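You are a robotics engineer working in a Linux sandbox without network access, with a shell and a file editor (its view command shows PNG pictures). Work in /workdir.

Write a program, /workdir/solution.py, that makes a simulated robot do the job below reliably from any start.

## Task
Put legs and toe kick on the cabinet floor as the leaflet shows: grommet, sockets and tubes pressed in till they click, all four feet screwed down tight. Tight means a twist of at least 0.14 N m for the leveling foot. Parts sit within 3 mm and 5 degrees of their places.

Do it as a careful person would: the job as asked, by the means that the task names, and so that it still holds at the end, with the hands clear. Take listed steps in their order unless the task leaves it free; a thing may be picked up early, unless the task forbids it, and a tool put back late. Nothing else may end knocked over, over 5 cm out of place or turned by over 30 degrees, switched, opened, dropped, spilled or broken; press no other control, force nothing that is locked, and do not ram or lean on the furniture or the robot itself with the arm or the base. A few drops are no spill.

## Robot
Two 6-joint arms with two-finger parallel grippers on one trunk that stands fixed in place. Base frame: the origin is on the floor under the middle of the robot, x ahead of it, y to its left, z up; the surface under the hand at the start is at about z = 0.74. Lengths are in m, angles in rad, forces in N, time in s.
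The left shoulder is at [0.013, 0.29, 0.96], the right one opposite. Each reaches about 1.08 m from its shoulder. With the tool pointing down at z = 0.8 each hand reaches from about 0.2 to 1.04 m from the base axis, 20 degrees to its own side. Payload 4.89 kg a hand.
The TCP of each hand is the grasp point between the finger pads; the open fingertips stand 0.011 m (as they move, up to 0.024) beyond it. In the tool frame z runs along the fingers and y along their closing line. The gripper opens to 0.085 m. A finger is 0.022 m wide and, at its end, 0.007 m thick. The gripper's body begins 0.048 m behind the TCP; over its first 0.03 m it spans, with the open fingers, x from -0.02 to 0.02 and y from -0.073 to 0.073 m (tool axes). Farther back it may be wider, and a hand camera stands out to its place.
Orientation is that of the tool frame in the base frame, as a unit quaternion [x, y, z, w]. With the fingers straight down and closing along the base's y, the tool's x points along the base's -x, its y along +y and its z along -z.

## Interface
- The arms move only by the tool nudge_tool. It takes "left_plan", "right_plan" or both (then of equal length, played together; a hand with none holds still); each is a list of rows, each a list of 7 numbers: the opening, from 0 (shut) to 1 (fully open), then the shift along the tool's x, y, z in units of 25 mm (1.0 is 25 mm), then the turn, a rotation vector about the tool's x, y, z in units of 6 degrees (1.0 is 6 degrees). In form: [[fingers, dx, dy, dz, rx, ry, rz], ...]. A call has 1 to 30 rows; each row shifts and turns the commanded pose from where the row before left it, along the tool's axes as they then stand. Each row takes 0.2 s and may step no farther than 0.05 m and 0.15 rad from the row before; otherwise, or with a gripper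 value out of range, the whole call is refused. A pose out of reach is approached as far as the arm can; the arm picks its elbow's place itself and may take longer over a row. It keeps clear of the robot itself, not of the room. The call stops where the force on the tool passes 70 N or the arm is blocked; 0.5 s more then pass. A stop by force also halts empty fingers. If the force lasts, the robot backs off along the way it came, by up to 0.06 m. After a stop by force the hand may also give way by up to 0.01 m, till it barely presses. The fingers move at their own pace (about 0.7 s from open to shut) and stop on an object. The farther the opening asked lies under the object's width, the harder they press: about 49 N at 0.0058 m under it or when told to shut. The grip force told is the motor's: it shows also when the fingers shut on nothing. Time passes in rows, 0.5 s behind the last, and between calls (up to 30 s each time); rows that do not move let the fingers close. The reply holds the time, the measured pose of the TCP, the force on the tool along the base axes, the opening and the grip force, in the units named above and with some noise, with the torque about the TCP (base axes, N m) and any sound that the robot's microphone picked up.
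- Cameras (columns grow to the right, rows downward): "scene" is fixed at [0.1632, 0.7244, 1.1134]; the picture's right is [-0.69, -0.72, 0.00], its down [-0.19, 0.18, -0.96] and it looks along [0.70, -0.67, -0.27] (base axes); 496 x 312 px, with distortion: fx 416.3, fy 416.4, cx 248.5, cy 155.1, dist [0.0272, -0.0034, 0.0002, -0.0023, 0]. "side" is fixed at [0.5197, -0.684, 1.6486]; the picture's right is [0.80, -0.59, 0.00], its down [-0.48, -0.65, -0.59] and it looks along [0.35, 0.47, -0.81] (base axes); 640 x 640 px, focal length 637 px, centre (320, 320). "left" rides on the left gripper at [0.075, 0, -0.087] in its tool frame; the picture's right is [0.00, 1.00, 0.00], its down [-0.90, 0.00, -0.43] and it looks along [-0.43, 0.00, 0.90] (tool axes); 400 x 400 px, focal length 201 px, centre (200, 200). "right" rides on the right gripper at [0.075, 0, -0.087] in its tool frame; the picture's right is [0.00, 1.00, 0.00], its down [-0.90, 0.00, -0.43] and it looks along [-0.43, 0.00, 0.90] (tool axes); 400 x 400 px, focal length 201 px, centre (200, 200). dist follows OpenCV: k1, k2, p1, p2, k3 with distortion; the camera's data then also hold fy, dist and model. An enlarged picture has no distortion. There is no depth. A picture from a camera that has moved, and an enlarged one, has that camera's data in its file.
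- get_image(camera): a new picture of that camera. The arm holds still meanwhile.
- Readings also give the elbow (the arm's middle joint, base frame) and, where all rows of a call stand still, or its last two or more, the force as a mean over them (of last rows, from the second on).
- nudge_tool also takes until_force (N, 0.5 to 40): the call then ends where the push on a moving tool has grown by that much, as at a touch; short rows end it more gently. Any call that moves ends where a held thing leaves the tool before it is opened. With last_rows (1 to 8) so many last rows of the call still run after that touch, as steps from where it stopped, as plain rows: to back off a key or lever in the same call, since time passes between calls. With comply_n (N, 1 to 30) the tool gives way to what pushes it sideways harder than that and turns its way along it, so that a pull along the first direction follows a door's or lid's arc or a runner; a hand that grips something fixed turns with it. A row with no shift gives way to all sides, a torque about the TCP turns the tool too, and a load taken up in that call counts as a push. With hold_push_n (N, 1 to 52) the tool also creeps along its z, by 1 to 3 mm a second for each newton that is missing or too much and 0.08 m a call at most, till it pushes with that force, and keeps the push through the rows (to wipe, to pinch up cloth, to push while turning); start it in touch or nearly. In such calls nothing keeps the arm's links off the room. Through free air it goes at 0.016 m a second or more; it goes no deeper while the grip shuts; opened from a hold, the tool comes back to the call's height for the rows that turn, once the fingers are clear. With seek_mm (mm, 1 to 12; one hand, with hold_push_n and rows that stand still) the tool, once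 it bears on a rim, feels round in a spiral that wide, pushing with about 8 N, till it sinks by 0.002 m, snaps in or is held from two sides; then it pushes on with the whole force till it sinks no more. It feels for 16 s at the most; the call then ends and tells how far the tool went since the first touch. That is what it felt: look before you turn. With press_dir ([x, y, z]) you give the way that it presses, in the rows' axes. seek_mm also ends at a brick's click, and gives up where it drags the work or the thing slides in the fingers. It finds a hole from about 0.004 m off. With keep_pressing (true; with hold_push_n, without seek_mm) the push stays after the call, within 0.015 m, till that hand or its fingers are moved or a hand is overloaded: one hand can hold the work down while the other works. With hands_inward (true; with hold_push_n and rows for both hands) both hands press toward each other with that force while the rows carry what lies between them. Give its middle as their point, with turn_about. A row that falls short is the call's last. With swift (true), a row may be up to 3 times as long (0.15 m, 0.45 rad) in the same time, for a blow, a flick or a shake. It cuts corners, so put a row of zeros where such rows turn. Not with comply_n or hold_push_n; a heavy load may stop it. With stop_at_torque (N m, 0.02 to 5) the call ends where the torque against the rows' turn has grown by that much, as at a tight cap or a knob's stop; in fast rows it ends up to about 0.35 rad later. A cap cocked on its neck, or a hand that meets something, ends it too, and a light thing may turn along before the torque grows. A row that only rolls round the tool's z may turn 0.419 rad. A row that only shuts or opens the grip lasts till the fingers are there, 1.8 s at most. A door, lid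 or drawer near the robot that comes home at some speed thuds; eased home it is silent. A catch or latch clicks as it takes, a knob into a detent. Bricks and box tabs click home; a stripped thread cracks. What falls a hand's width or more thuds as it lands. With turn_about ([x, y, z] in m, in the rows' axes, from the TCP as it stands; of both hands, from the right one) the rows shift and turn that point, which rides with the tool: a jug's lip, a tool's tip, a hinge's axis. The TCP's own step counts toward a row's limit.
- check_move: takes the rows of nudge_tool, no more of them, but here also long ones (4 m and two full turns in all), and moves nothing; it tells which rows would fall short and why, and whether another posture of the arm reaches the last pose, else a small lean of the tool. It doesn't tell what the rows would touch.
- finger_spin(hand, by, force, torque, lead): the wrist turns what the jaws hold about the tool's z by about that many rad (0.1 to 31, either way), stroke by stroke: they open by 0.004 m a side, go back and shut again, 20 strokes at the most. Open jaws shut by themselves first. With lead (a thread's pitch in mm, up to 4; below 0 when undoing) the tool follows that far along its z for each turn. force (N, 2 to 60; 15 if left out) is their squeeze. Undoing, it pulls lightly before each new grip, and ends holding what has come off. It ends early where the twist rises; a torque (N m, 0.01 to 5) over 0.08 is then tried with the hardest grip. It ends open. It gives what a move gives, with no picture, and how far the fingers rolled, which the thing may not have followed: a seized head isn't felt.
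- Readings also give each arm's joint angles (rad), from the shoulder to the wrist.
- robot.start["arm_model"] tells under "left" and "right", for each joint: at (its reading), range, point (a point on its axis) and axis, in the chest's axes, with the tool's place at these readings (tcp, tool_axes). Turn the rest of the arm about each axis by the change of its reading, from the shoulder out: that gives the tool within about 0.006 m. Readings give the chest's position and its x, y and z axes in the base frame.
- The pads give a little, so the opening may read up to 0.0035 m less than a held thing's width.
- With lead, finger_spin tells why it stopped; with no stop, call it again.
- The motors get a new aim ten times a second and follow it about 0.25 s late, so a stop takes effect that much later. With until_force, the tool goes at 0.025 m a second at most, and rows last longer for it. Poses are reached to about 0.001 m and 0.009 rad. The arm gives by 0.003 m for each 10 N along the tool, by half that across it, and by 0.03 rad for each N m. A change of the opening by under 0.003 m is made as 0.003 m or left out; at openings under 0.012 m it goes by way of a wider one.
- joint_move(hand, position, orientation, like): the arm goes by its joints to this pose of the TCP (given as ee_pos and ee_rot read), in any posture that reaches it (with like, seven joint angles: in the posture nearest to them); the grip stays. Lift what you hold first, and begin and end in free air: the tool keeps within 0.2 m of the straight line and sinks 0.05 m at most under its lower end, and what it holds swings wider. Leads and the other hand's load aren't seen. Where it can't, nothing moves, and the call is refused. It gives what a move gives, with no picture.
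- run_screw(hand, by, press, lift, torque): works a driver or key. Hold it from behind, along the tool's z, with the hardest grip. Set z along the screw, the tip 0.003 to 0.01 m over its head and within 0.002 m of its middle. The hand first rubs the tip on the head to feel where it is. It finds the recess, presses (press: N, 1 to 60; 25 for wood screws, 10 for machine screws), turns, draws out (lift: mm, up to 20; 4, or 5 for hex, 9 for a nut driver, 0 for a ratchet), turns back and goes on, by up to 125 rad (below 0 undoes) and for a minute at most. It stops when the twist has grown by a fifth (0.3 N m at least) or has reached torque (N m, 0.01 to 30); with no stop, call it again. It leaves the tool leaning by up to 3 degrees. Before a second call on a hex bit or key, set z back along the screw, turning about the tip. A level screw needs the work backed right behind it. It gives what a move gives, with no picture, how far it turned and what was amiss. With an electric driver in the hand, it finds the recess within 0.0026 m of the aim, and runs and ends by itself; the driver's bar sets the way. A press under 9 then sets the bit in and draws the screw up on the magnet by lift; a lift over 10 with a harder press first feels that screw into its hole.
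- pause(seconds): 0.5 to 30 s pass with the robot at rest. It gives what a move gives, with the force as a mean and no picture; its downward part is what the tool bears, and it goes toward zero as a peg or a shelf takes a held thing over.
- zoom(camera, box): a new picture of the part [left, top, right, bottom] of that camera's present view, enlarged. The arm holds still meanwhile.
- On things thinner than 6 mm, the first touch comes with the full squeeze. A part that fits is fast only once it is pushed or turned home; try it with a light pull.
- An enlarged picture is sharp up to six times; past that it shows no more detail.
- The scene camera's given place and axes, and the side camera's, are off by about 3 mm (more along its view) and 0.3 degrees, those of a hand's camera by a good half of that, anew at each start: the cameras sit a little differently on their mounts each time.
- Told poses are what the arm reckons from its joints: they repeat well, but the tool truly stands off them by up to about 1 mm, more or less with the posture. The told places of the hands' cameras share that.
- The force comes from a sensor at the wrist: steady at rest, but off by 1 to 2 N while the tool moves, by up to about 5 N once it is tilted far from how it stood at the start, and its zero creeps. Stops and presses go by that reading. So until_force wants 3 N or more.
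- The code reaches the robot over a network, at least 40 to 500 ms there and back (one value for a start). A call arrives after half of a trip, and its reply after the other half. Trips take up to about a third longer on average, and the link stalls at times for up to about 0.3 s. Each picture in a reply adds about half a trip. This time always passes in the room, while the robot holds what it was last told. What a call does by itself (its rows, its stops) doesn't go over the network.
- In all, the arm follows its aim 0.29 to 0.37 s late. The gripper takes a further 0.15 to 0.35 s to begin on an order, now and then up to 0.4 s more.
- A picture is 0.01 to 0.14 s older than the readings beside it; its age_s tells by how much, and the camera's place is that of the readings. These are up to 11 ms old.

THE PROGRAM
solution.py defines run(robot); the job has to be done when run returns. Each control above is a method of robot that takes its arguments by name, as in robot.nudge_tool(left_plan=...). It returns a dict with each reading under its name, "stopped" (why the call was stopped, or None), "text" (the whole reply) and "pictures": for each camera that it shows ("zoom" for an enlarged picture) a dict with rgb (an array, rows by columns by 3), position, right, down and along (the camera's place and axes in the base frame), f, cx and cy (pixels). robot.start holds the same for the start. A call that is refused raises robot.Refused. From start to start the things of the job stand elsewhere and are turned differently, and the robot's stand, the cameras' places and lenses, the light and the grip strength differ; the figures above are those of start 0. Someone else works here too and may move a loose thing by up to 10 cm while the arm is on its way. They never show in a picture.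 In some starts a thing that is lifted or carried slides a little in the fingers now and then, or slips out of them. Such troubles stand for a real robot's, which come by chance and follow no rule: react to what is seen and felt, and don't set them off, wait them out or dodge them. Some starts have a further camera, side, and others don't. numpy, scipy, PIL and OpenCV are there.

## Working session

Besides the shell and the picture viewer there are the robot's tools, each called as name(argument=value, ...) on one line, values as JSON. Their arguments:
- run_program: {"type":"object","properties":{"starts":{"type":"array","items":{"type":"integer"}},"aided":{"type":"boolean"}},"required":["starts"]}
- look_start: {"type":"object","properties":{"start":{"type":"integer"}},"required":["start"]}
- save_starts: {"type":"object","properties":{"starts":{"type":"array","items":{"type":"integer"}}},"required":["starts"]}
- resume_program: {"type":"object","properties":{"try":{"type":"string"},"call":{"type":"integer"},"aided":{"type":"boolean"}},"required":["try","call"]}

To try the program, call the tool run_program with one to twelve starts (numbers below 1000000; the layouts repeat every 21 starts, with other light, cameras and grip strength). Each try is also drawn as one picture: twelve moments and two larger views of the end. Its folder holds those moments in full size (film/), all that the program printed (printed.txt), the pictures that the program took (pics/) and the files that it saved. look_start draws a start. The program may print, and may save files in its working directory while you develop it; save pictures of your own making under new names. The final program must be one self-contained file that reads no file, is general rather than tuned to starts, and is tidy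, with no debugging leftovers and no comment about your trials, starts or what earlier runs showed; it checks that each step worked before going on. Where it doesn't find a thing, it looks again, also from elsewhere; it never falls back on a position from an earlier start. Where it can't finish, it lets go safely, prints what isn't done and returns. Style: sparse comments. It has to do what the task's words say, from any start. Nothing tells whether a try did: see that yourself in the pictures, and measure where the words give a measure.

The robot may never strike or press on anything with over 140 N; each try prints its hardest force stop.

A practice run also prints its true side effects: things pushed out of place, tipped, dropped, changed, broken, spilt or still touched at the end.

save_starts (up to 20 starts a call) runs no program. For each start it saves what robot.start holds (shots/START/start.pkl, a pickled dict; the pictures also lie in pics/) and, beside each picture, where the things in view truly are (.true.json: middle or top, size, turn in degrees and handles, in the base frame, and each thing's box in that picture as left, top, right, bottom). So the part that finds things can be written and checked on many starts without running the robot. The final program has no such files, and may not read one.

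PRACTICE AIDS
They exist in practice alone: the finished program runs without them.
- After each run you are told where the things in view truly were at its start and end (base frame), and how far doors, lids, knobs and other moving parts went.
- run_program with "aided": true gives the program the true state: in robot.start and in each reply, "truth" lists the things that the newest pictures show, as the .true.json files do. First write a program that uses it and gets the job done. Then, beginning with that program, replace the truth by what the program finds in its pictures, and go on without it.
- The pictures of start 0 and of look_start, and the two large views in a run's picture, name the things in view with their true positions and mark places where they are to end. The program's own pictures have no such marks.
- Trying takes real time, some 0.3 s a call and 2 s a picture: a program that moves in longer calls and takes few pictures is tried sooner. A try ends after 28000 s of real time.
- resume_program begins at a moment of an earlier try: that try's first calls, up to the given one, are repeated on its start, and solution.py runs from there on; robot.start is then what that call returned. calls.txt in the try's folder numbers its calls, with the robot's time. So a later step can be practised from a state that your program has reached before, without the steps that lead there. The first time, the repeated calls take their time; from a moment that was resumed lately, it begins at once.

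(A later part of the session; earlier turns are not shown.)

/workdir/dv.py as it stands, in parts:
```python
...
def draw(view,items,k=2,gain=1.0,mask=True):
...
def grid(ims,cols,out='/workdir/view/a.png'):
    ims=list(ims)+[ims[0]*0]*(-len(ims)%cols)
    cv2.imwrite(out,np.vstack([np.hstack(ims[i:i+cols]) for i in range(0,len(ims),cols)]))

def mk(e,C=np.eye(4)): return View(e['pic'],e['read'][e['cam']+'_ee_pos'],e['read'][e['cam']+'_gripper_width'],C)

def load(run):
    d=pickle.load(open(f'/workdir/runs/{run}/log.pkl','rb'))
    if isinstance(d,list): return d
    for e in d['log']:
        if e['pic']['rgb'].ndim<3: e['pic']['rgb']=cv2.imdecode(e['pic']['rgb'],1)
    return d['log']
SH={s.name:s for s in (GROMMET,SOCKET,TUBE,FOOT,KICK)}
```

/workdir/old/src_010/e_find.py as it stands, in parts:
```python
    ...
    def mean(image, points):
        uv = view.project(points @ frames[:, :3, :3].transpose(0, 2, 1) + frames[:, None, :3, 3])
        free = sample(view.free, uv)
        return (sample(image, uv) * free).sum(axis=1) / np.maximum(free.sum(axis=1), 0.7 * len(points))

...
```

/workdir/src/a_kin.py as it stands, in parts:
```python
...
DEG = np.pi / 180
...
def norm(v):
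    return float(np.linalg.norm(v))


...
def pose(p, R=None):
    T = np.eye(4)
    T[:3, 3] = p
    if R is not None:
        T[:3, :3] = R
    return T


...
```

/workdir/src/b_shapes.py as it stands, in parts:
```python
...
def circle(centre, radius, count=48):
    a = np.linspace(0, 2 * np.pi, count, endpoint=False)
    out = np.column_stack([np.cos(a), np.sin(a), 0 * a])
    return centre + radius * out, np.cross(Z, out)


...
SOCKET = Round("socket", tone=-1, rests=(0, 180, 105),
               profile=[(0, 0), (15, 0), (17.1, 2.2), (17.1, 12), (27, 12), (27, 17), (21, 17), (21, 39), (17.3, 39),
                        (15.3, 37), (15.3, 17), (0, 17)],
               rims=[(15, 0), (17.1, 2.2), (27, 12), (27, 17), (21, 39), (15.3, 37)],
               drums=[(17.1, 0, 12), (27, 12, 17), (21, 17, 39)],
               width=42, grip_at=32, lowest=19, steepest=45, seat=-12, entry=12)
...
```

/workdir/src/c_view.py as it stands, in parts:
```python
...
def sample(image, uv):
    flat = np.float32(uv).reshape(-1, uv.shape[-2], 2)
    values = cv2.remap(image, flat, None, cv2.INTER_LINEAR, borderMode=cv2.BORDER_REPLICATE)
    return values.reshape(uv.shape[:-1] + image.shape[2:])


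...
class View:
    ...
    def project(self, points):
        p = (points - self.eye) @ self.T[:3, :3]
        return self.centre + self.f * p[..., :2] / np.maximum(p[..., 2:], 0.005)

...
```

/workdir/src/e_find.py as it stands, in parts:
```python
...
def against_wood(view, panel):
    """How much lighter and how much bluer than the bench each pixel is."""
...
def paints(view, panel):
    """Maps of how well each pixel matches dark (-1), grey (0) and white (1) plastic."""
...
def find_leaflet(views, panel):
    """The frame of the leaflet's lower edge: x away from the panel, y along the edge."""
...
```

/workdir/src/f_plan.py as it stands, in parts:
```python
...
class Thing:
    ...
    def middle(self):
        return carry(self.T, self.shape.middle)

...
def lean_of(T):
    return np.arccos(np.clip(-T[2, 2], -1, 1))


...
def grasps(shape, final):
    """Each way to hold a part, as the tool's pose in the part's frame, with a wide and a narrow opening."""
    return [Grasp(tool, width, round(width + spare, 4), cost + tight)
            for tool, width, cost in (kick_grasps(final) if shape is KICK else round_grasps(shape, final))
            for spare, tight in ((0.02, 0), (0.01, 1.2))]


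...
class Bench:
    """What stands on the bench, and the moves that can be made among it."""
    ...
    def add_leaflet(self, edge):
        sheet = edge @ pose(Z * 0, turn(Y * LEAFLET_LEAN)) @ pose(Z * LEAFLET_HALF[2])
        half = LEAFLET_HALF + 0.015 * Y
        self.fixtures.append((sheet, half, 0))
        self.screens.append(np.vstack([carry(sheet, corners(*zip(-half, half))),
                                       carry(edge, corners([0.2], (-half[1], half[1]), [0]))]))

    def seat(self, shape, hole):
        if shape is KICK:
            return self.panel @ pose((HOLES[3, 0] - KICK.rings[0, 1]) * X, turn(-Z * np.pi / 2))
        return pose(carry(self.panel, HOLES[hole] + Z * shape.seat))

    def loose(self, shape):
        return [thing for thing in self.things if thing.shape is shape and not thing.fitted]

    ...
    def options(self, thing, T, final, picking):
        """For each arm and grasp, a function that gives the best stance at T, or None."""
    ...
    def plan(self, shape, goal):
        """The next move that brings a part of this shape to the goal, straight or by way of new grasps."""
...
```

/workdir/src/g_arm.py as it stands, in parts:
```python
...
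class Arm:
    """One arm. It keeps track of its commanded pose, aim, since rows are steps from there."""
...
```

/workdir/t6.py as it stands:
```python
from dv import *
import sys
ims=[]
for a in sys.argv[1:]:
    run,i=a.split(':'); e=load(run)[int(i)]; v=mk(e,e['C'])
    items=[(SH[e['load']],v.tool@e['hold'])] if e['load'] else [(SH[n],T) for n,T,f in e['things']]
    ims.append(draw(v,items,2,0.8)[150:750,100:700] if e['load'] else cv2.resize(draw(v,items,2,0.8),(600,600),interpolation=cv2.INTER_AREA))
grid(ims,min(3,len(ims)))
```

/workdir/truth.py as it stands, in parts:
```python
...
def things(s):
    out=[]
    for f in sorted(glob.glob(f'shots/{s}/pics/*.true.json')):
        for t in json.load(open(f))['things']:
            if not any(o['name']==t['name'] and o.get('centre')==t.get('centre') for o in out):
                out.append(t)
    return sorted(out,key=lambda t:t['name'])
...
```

```bash
cd /workdir && grep -n -E "plan|confirm|LOOK|search" runs/012_start4/trace.txt | sed -n '38,60p' | cut -c1-170; grep -n LOOK runs/012_start7/trace.txt | tail -42 | head -22 | tr '\n' ' ' | cut -c1-900; python3 t6.py 012_start8:30 012_start8:31 012_start1:93 012_start1:94 012_start1:96 012_start1:97
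```

```text
144:[ 258.2 #127]   LOOK 29
146:[ 263.3 #130]   LOOK 30
148:[ 268.6 #133]   LOOK 31
150:[ 274.7 #136]   LOOK 32
152:[ 282.3 #139]   LOOK 33
154:[ 290.4 #142]   LOOK 34
156:[ 297.4 #145]   LOOK 35
158:[ 306.8 #148]   LOOK 36
160:[ 312.8 #151]   LOOK 37
162:[ 320.3 #154]   LOOK 38
163:[ 320.3 #154] = search [ 0.809 -0.271  0.76 ] 0 TRUE d=[ 0.6 -0.3 -0.5] yaw=-95.0 tilt=0 | [ 0.663 -0.428  0.76 ] 0 TRUE d=[-0.8  0.4 -0.5] yaw=-68.0 tilt=0 | [ 0.891
165:[ 320.3 #154] = plan left socket at [ 0.809 -0.271  0.76 ] cost 1.5 lean 28>28 open 0.062 to [0.9498 0.1151 0.7461] final=True
168:[ 330.8 #157]   LOOK 39
169:[ 330.8 #157] = confirm ok [ 0.8105 -0.2711  0.7595] TRUE d=[-0.5  0.1 -0.5] yaw=-95.0 tilt=0 est 0 
196:[ 365.6 #176] = plan right socket at [ 0.663 -0.428  0.76 ] cost 0.6 lean 10>10 open 0.062 to [ 0.9502 -0.1149  0.746 ] final=True
200:[ 376.5 #180]   LOOK 40
201:[ 376.5 #180] = confirm ok [ 0.662  -0.4279  0.7595] TRUE d=[-0.  -0.1 -0.5] yaw=-68.0 tilt=0 est 0 
229:[ 411.5 #200] = plan right socket at [ 0.891 -0.343  0.76 ] cost 0.4 lean 10>10 open 0.062 to [0.8198 0.1148 0.7461] final=True
232:[ 416.6 #203]   LOOK 41
233:[ 416.6 #203] = confirm ok [ 0.8911 -0.3431  0.7595] TRUE d=[-0.1  0.1 -0.5] yaw=85.0 tilt=0 est 0 
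261:[ 451.8 #223] = plan right socket at [ 0.719 -0.185  0.765] cost 6.0 lean 53>54 open 0.062 to [ 0.6624 -0.1771  0.74  ] final=False
264:[ 470.5 #226]   LOOK 42
267:[ 477.5 #229]     LOOK 43
419:[ 791.6 #317]   LOOK 45 421:[ 798.4 #320]   LOOK 46 427:[ 810.0 #323]   LOOK 47 444:[ 839.1 #336]   LOOK 48 476:[ 890.9 #359]   LOOK 49 493:[ 925.5 #371]     LOOK 50 495:[ 931.5 #374]     LOOK 51 497:[ 940.0 #377]     LOOK 52 499:[ 950.9 #380]     LOOK 53 501:[ 961.6 #383]     LOOK 54 503:[ 973.3 #386]     LOOK 55 505:[ 985.0 #389]     LOOK 56 507:[ 996.4 #392]     LOOK 57 509:[1009.7 #395]     LOOK 58 511:[1020.6 #398]     LOOK 59 513:[1031.5 #401]     LOOK 60 515:[1042.9 #404]     LOOK 61 517:[1054.2 #407]     LOOK 62 519:[1065.3 #410]     LOOK 63 522:[1080.4 #414]     LOOK 64 528:[1089.5 #417] LOOK 65 530:[1095.8 #420] LOOK 66 
```

View /workdir/view/a.png

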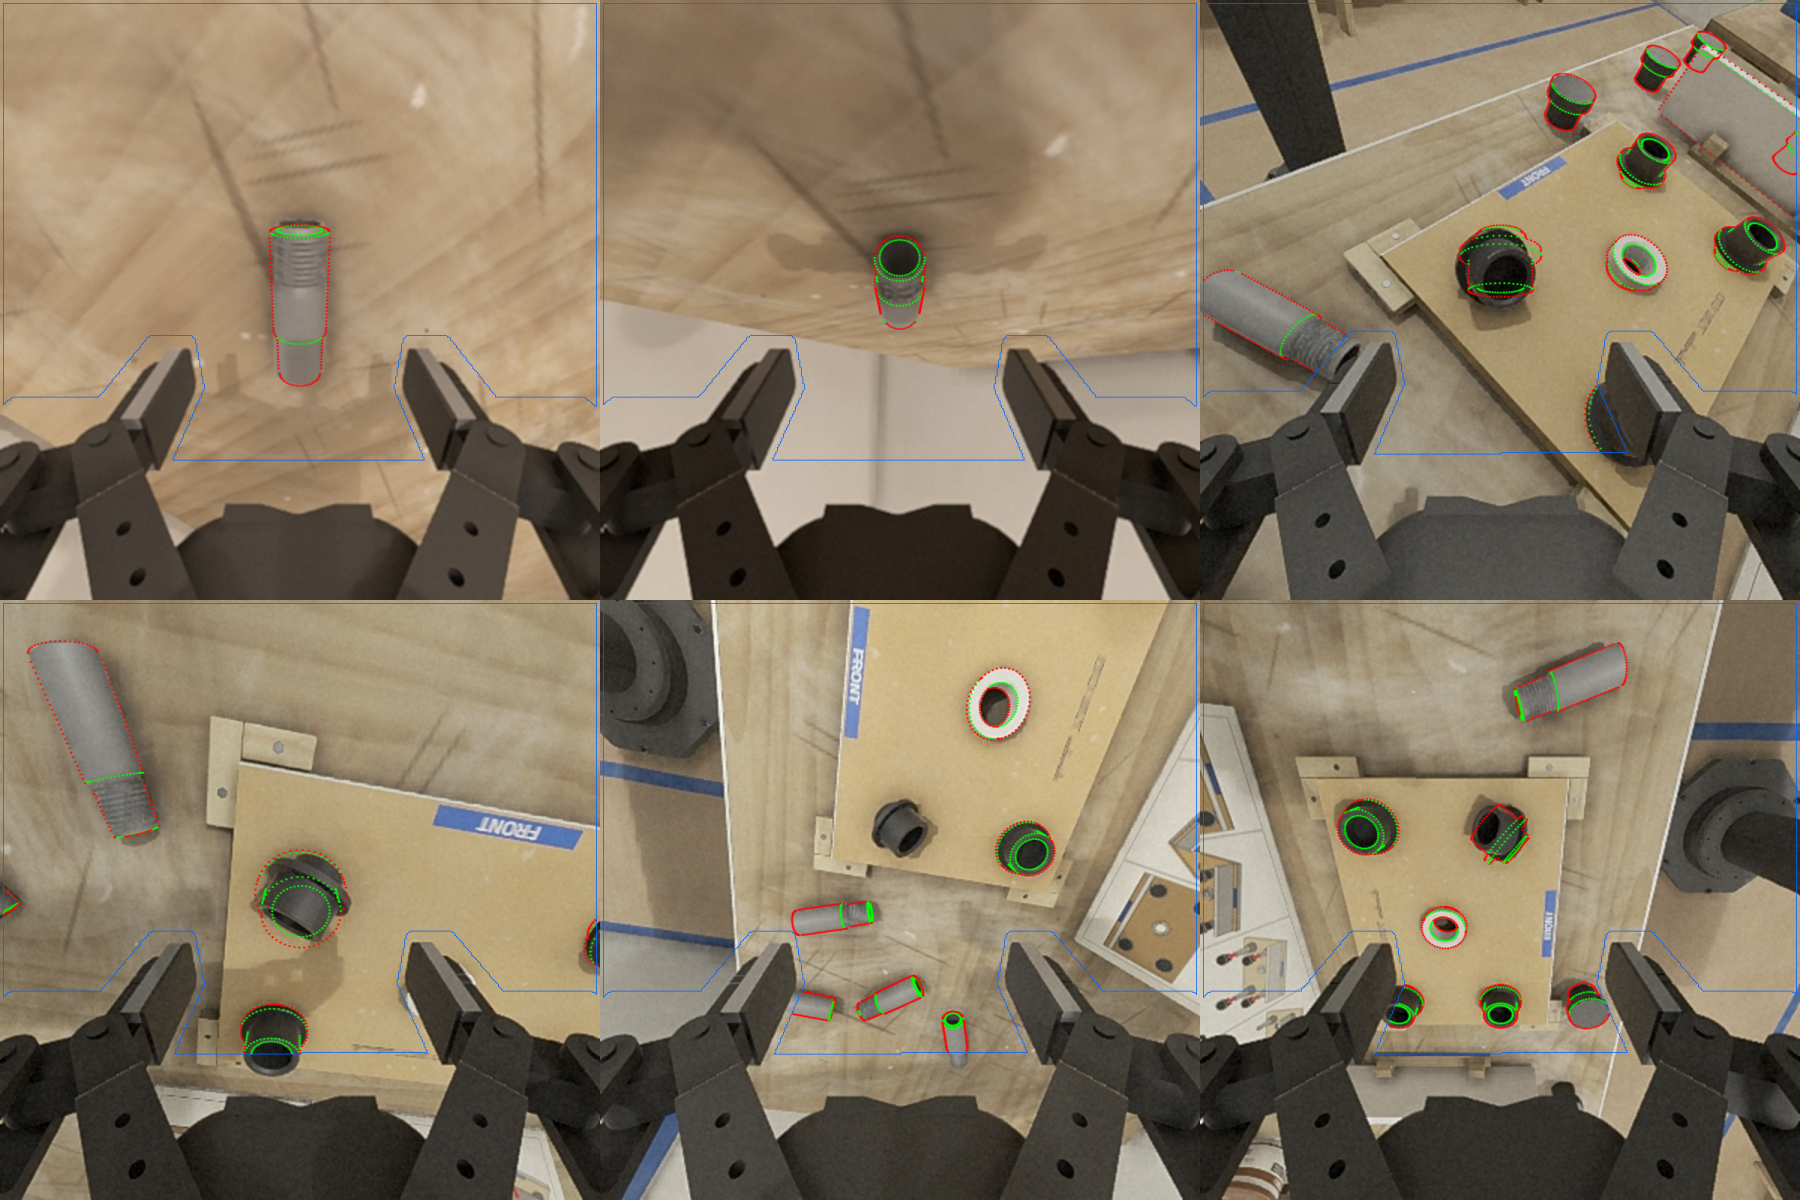

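```bash
cd /workdir && python3 - <<'E'
from dv import *
ims=[]
for run,i in (('012_start4',42),('012_start4',44),('012_start5',-16),('012_start6',-12),('012_start7',65),('012_start7',67)):
    L=load(run); e=L[i]; v=mk(e,e['C'])
    ims.append(cv2.resize(draw(v,[(SH[n],T) for n,T,f in e['things']],2,0.8,False),(560,560),interpolation=cv2.INTER_AREA))
grid(ims,3)
print(L[65]['truth'][0])
E
```

```text
{'name': 'toe kick board', 'centre': [0.775, 0.335, 0.772], 'size': [0.32, 0.068, 0.075], 'yaw': 3.0, 'tilt': 58, 'foot_top_z': [0.723, 0.821]}
```

View /workdir/view/a.png

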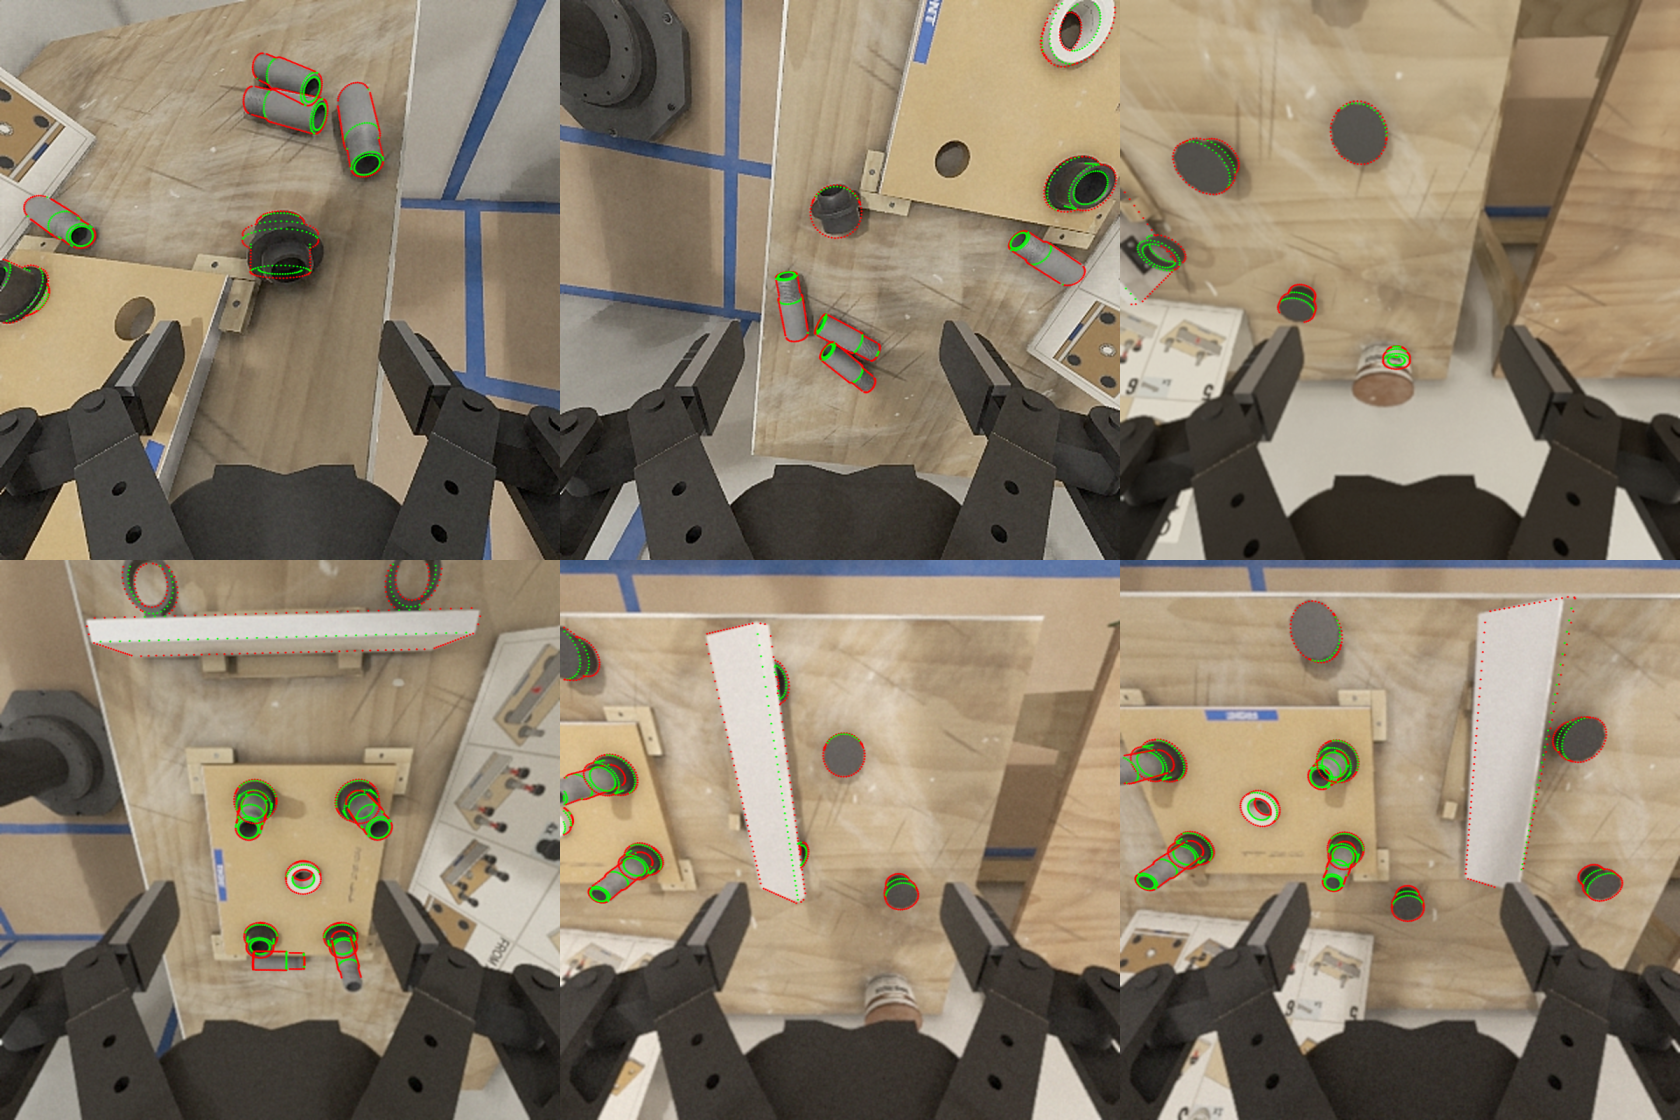

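```bash
cd /workdir && cat >> dv.py <<'E'

def true_pose(t):
    """approximate pose of a round part from a truth entry (axis sign from tilt, heading unknown)"""
    return np.array(t['centre'])
def bench_at(run,i):
    import os
    d=pickle.load(open(f'/workdir/runs/{run}/log.pkl','rb')); L=load(run); e=L[i]
    s0=pickle.load(open('/workdir/shots/3/start.pkl','rb')); s0['arm_model']=d['model']; s0['chest position']=d['chest']
    class R: start=s0
    arms=[Arm(R,'left'),Arm(R,'right')]
    for a in arms: a.aim=a.home
    B=Bench(e['panel'],arms)
    if 'fix' in e: B.fixtures,B.screens,B.known_ground=e['fix']
    else:
        f=f'/workdir/runs/{run}/lf.pkl'
        if not os.path.exists(f):
            C={x['cam']:x['C'] for x in L}
            pickle.dump(find_leaflet([mk(x,C[x['cam']]) for x in L[:18]],e['panel'])[1],open(f,'wb'))
        B.add_leaflet(pickle.load(open(f,'rb')))
        first=next(x for x in L if any(n=='tube' for n,T,f in x['things']))
        B.fixtures.append((next(T for n,T,f in first['things'] if n=='toe kick')@pose(Z*0.006),(0.09,0.03,0.014),0))
        B.known_ground+=[T[:3,3] for n,T,f in first['things']]
    for n,T,f in e['things']:
        t=Thing(SH[n],T); t.sightings=3; t.fitted=f; B.things.append(t)
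    return B
E
python3 - <<'E'
from dv import *
import time
for run,i,sh,h in (('012_start5',-24,SOCKET,2),('012_start4',42,SOCKET,4)):
    B=bench_at(run,i)
    print([(t.shape.name,t.middle.round(3),t.T[:3,2].round(2)) for t in B.loose(sh)])
    print([(t.shape.name,t.middle.round(3)) for t in B.things if norm(t.middle-B.loose(sh)[-1].middle)<0.12], B.panel[:3,3])
    t0=time.time(); m=B.plan(sh,B.seat(sh,h)); print(m and (m.cost,m.goal[:3,3]),time.time()-t0)
    for t in B.loose(sh):
        picks=B.options(t,t.T,False,True)
        print([(a.side,k,round(lean_of(picks(a,k).tool)/DEG)) for a in B.arms for k in range(len(grasps(sh,False))) if picks(a,k)])
E
grep -n "= search" runs/012_start5/trace.txt | cut -c1-400; grep -A22 "= survey" runs/012_start5/trace.txt | cut -c1-120
```

```text
[]
48:[ 122.2 #63]   = search [ 0.72  -0.491  0.751] 0 TRUE d=[0.8 1.1 0. ] yaw=88.0 tilt=0
91:[ 181.7 #87] = search [ 0.771 -0.372  0.751] 0 TRUE d=[0.7 0.5 0. ] yaw=-123.0 tilt=0
191:[ 459.1 #195] = search [ 0.964 -0.263  0.76 ] 0 TRUE d=[ 0.4  0.7 -0.5] yaw=-146.0 tilt=0 | [ 0.939 -0.512  0.76 ] 0 TRUE d=[ 0.4  1.5 -0.5] yaw=-121.0 tilt=0
298:[ 735.0 #310] = search [ 0.899 -0.255  0.765] 105 TRUE d=[-1.7 -0.6 -0.4] yaw=-38.0 tilt=105
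[ 122.2 #63] = survey panel [ 0.8854 -0.0502  0.7584] leaflet [1.1735 0.0227 0.8712]
      toe kick [0.8844 0.1717 0.7869] axis [-0.01  0.01  1.  ] n=6 
      foot [0.7509 0.4465 0.758 ] axis [0. 0. 1.] n=3 
      foot [0.8719 0.4617 0.758 ] axis [0. 0. 1.] n=5 
      foot [0.903  0.3021 0.758 ] axis [0. 0. 1.] n=5 
      foot [1.1085 0.3476 0.758 ] axis [0. 0. 1.] n=2 
      grommet [ 0.7202 -0.4911  0.751 ] axis [0. 0. 1.] n=2 
      tube [ 0.9735 -0.3729  0.755 ] axis [0.85 0.53 0.  ] n=3 
      tube [ 0.8246 -0.4651  0.755 ] axis [-0.19 -0.98  0.  ] n=3 
      tube [ 0.8183 -0.3553  0.755 ] axis [-1.    0.03  0.  ] n=3 
      tube [ 1.0871 -0.4356  0.755 ] axis [ 0.7  -0.71  0.  ] n=2 
      socket [ 0.8555 -0.2863  0.7595] axis [0. 0. 1.] n=5 
      socket [ 0.7094 -0.2371  0.7595] axis [0. 0. 1.] n=3 
      socket [ 0.9449 -0.5063  0.7595] axis [0. 0. 1.] n=3 
      socket [ 0.9632 -0.2624  0.7595] axis [0. 0. 1.] n=4 
[ 122.2 #63] PLAN 
[ 122.2 #63] = plan right grommet at [ 0.72  -0.491  0.751] cost 0.4 lean 10>10 open 0.07 to [ 0.8854 -0.0502  0.7464] f
[ 122.2 #63] CONFIRM 
[ 127.1 #64]   . l 12 o=85  [0.5795, 0.5007, 1.0298] F [0.2, -1.0, -0.7] M [0.13, 0.02, 0.0] w 0.0853 0.0  
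[ 129.8 #65]   . r 9 o=85  [0.7083, -0.4863, 0.8267] F [-1.8, 0.1, 0.7] M [0.01, -0.25, 0.01] w 0.0853 0.0  
[ 131.0 #67]   LOOK 20
[ 131.0 #67] = confirm ok [ 0.7205 -0.4907  0.751 ] TRUE d=[0.5 0.7 0. ] yaw=88.0 tilt=0 est 0 
[ 131.0 #67] PICK_UP Traceback (most recent call last):
  File "<stdin>", line 6, in <module>
IndexError: list index out of range
```

```bash
cd /workdir && sed -n '118,135p' runs/012_start5/trace.txt | cut -c1-190; ls runs/012_start5 runs/012_start5/film; python3 - <<'E'
from dv import *
L=load('012_start5')
last=None
for i,e in enumerate(L):
    s=sorted([(tuple(t['centre']),t['tilt']) for t in e['truth'] if t['name']=='leg socket'])
    k=[(T[:3,3].round(2).tolist(),f) for n,T,f in e['things'] if n=='socket']
    if i in (24,25,26,27,28,30,35,40,45,50,52,56,60): print(i,s,'\n     ',k)
E
```

```text
[ 223.7 #107]   . r 5 o=70  [0.874, -0.0541, 0.8328] F [-0.5, 0.2, -0.2] M [-0.01, -0.09, -0.03] w 0.0704 0.1  
[ 223.7 #107] = insert clicked=True
[ 223.7 #107] DONE grommet 0
[ 223.7 #107] PLAN 
[ 223.7 #107] = plan right socket at [ 0.945 -0.506  0.76 ] cost 1.3 lean 36>36 open 0.062 to [0.9502 0.0649 0.7462] final=True
[ 223.7 #107] CONFIRM 
[ 229.3 #108]   . r 14 o=85  [0.9032, -0.4985, 0.8345] F [-1.5, -0.1, 0.4] M [0.09, -0.13, -0.02] w 0.0853 0.1  
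[ 230.4 #110]   LOOK 26
[ 230.4 #110] = confirm ok [ 0.944  -0.5064  0.7595] TRUE d=[ 2.   0.4 -0.5] yaw=-114.0 tilt=0 est 0 
[ 230.4 #110] PICK_UP 
[ 233.8 #111]   . r 3 o=62  [0.9002, -0.4988, 0.8339] F [-2.0, 0.2, 0.8] M [0.05, -0.14, -0.03] w 0.0626 0.0  
[ 237.2 #112]   . r 13 o=62 {'until_force': 7} [0.9348, -0.5047, 0.7845] F [-1.6, -0.6, 1.3] M [0.14, -0.05, 0.04] w 0.0626 0.0  
[ 239.5 #113]   . r 1 o=0  [0.9347, -0.5049, 0.7846] F [-1.7, -0.9, 1.0] M [0.16, -0.09, 0.07] w 0.0408 43.9  
[ 243.3 #115]   . r 6 o=0  [0.9349, -0.505, 0.8343] F [-2.0, -0.9, 0.1] M [0.17, -0.2, 0.06] w 0.0483 0.1  
[ 243.3 #115] INSERT 
[ 243.3 #115]   FORCED DROP
[ 252.1 #116]   . r 30 o=48  [0.9572, 0.021, 0.8561] F [-1.7, -1.2, -0.5] M [0.21, -0.22, 0.02] w 0.0 33.6  
[ 252.1 #116]   !! Lost the socket slipped out of the fingers
runs/012_start5:
calls.txt
film
film.png
lf.pkl
log.pkl
pics
printed.txt
solution.py
trace.txt

runs/012_start5/film:
00_0s.png
01_25s.png
02_66s.png
03_88s.png
04_139s.png
05_211s.png
06_267s.png
07_386s.png
08_489s.png
09_613s.png
10_848s.png
11_917s.png
24 [((0.709, -0.236, 0.759), 0), ((0.856, -0.285, 0.759), 0), ((0.946, -0.506, 0.759), 0), ((0.964, -0.262, 0.759), 0)] 
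      [([0.86, -0.29, 0.74], False), ([0.71, -0.24, 0.74], False), ([0.94, -0.51, 0.74], False), ([0.96, -0.26, 0.74], False)]
25 [((0.709, -0.236, 0.759), 0), ((0.856, -0.285, 0.759), 0), ((0.946, -0.506, 0.759), 0), ((0.964, -0.262, 0.759), 0)] 
      [([0.86, -0.29, 0.74], False), ([0.71, -0.24, 0.74], False), ([0.94, -0.51, 0.74], False), ([0.96, -0.26, 0.74], False)]
26 [((0.709, -0.236, 0.759), 0), ((0.856, -0.285, 0.759), 0), ((0.946, -0.506, 0.759), 0), ((0.964, -0.262, 0.759), 0)] 
      [([0.94, -0.51, 0.74], False), ([0.96, -0.26, 0.74], False)]
27 [((0.709, -0.236, 0.759), 0), ((0.856, -0.285, 0.759), 0), ((0.939, -0.511, 0.759), 0), ((0.964, -0.262, 0.759), 0)] 
      [([0.96, -0.26, 0.74], False)]
28 [((0.709, -0.236, 0.759), 0), ((0.856, -0.285, 0.759), 0), ((0.939, -0.511, 0.759), 0), ((0.964, -0.262, 0.759), 0)] 
      [([0.96, -0.26, 0.74], False)]
30 [((0.709, -0.236, 0.759), 0), ((0.856, -0.285, 0.759), 0), ((0.939, -0.511, 0.759), 0), ((0.964, -0.262, 0.759), 0)] 
      [([0.96, -0.26, 0.74], False)]
35 [((0.709, -0.236, 0.759), 0), ((0.856, -0.285, 0.759), 0), ((0.939, -0.511, 0.759), 0), ((0.964, -0.262, 0.759), 0)] 
      [([0.96, -0.26, 0.74], False)]
40 [((0.709, -0.236, 0.759), 0), ((0.856, -0.285, 0.759), 0), ((0.939, -0.511, 0.759), 0), ((0.964, -0.262, 0.759), 0)] 
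      [([0.96, -0.26, 0.74], False)]
45 [((0.709, -0.236, 0.759), 0), ((0.856, -0.285, 0.759), 0), ((0.939, -0.511, 0.759), 0), ((0.964, -0.262, 0.759), 0)] 
      [([0.96, -0.26, 0.74], False), ([0.94, -0.51, 0.74], False)]
50 [((0.709, -0.236, 0.759), 0), ((0.856, -0.285, 0.759), 0), ((0.939, -0.511, 0.759), 0), ((0.964, -0.262, 0.759), 0)] 
      [([0.96, -0.26, 0.74], False), ([0.94, -0.51, 0.74], False)]
52 [((0.709, -0.236, 0.759), 0), ((0.856, -0.285, 0.759), 0), ((0.939, -0.511, 0.759), 0), ((0.964, -0.262, 0.759), 0)] 
      [([0.96, -0.26, 0.74], False), ([0.94, -0.51, 0.74], False)]
56 [((0.709, -0.236, 0.759), 0), ((0.856, -0.285, 0.759), 0), ((0.897, -0.256, 0.765), 105), ((0.95, 0.065, 0.766), 0)] 
      [([0.95, 0.06, 0.75], True)]
60 [((0.709, -0.236, 0.759), 0), ((0.856, -0.285, 0.759), 0), ((0.897, -0.256, 0.765), 105), ((0.95, 0.065, 0.766), 0)] 
      [([0.95, 0.06, 0.75], True)]
```

```bash
cd /workdir && python3 - <<'E'
from dv import *
L=load('012_start5'); ims=[]
for i in (25,27,29):
    e=L[i]; v=mk(e,e['C']); P=paints(v,e['panel'])
    ims.append(cv2.resize(draw(v,[(SH[n],T) for n,T,f in e['things']],2,1,False),(500,500),interpolation=cv2.INTER_AREA))
    ims.append(cv2.resize((np.dstack([P[-1],P[0],P[1]])*255).astype(np.uint8),(500,500)))
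    l,t=against_wood(v,e['panel'])
    for p in ((0.709,-0.236,0.77),(0.856,-0.285,0.77),(0.964,-0.262,0.77)):
        uv=v.project(circle(np.array(p),0.018,12)[0]); print(i,p,sample(l,uv).mean().round(2),sample(t,uv).mean().round(2),sample(v.rgb,uv).mean(0).round())
grid(ims[0::2]+ims[1::2],3)
E
```

```text
25 (0.709, -0.236, 0.77) -1.39 0.14 [40. 35. 28.]
25 (0.856, -0.285, 0.77) -1.3 0.18 [41. 36. 30.]
25 (0.964, -0.262, 0.77) -1.2 0.11 [47. 41. 33.]
27 (0.709, -0.236, 0.77) 0.15 -0.16 [164. 140.  92.]
27 (0.856, -0.285, 0.77) -0.07 -0.03 [129. 111.  84.]
27 (0.964, -0.262, 0.77) -1.28 0.17 [34. 31. 26.]
29 (0.709, -0.236, 0.77) -1.24 0.13 [36. 32. 26.]
29 (0.856, -0.285, 0.77) -1.22 0.16 [35. 32. 27.]
29 (0.964, -0.262, 0.77) -1.21 0.13 [36. 32. 26.]
```

View /workdir/view/a.png

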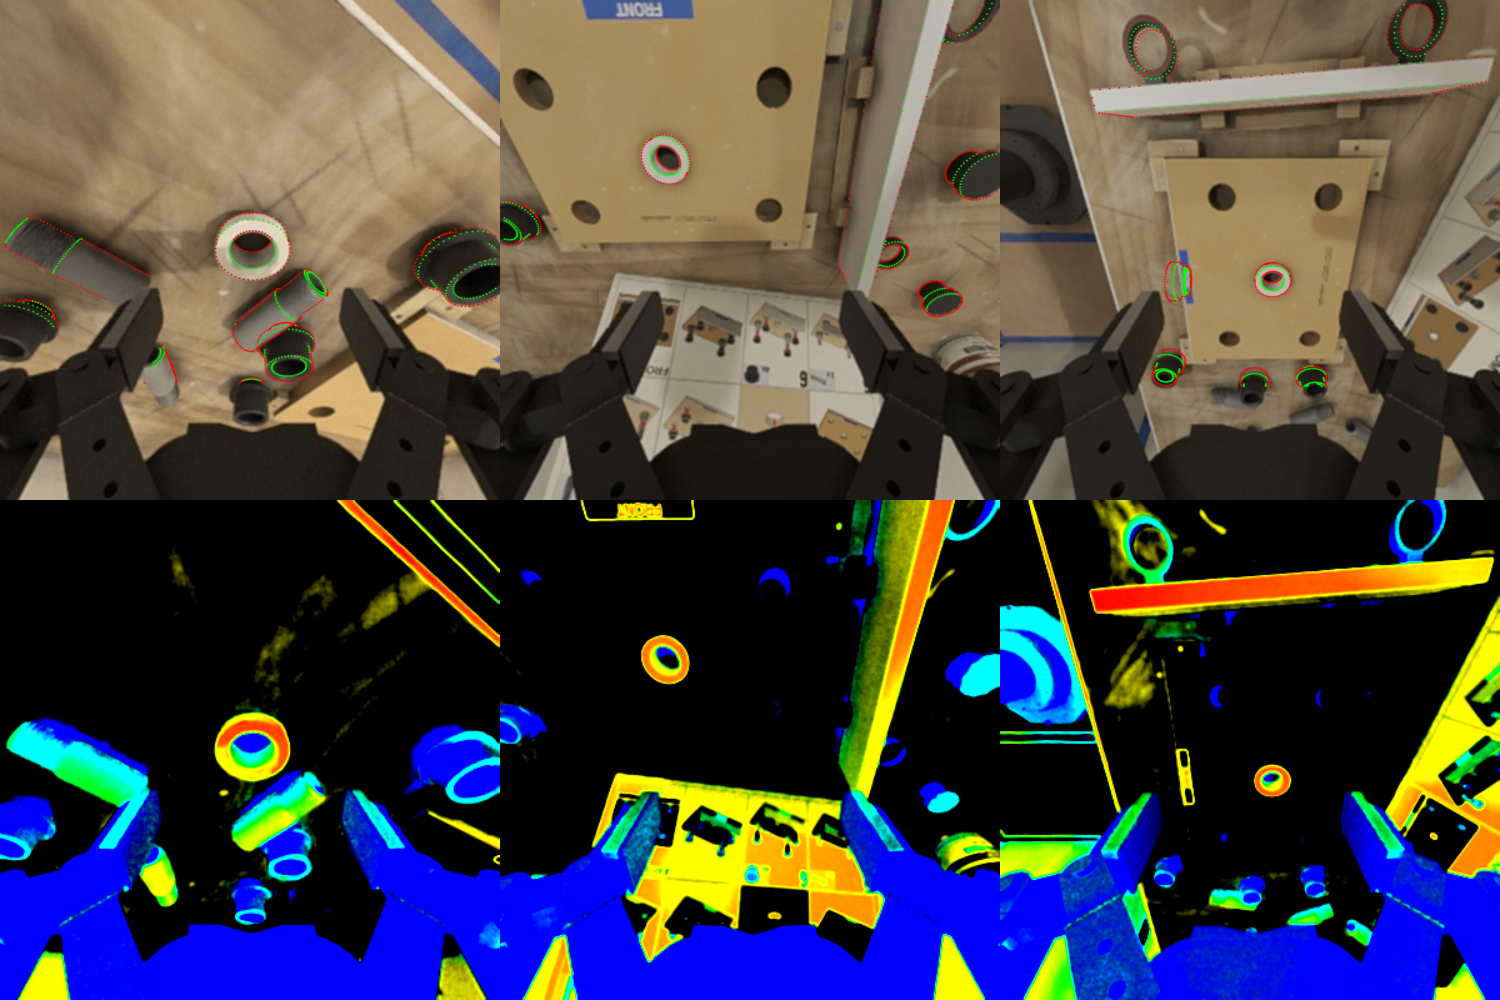

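```bash
cd /workdir && cat truth.py | head -40; cat sm.py; ls runs; nproc; cp -r src old/src_012
```

```text
import json,glob,sys
def things(s):
    out=[]
    for f in sorted(glob.glob(f'shots/{s}/pics/*.true.json')):
        for t in json.load(open(f))['things']:
            if not any(o['name']==t['name'] and o.get('centre')==t.get('centre') for o in out):
                out.append(t)
    return sorted(out,key=lambda t:t['name'])
if __name__=='__main__':
    for s in sys.argv[1:]:
        print('---',s)
        for t in things(s): print({k:v for k,v in t.items() if k!='box'})
import sys,re,glob
for f in sorted(glob.glob(f'/workdir/runs/{sys.argv[1]}_start*/trace.txt'),key=lambda f:int(re.findall(r'start(\d+)',f)[0])):
    if len(sys.argv)>2 and re.findall(r'start(\d+)',f)[0] not in sys.argv[2:]: continue
    out=[];last=None
    for l in open(f):
        n=re.findall(r'#(\d+)\]',l); n=n[0] if n else ''
        if '!!' in l:
            m=l.split('!!')[1].strip()[:90]
            if m!=last: out.append(f'<#{n} {m.replace(" slipped out of the fingers","").replace("Trouble ","")}>')
            last=m; continue
        if 'PLAN' in l and 'REPLAN' not in l: last=None
        if '= plan None' in l: out.append('noplan')
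        elif 'final=False' in l: out.append('relay')
        elif 'REPLAN' in l: out.append('re')
        elif 'lower_in False' in l: out.append('x')
        elif 'clicked=False' in l: nc=1; out.append('nc')
        elif '= search' in l and 'TRUE' in l and out and 'Lost' in out[-1]:
            out.append('['+','.join(re.findall(r'tilt=(\d+)',l))+']')
        elif 'DONE' in l:
            w=l.split('DONE')[1].split()
            if w[0] in('toe','foot') and 'nc' in out[-3:]: out.pop(len(out)-1-out[::-1].index('nc'))
            out.append(w[0][0].upper()+w[-1])
        elif '= screw' in l: out.append('s'+'/'.join(f'{float(x):.2f}' for x in re.findall(r'\d+\.\d+',l.split('= screw')[1])))
    print(f.split('/')[-2][4:],*out)
003_start0
004_start0
005_start0
006_start0
007_start0
008_start0
009_start10
009_start13
009_start16
009_start18
009_start2
009_start3
009_start4
009_start5
009_start7
009_start9
010_start0
010_start2
010_start3
010_start9
011_start0
011_start2
011_start3
011_start9
012_start1
012_start10
012_start11
012_start4
012_start5
012_start6
012_start7
012_start8
2
```

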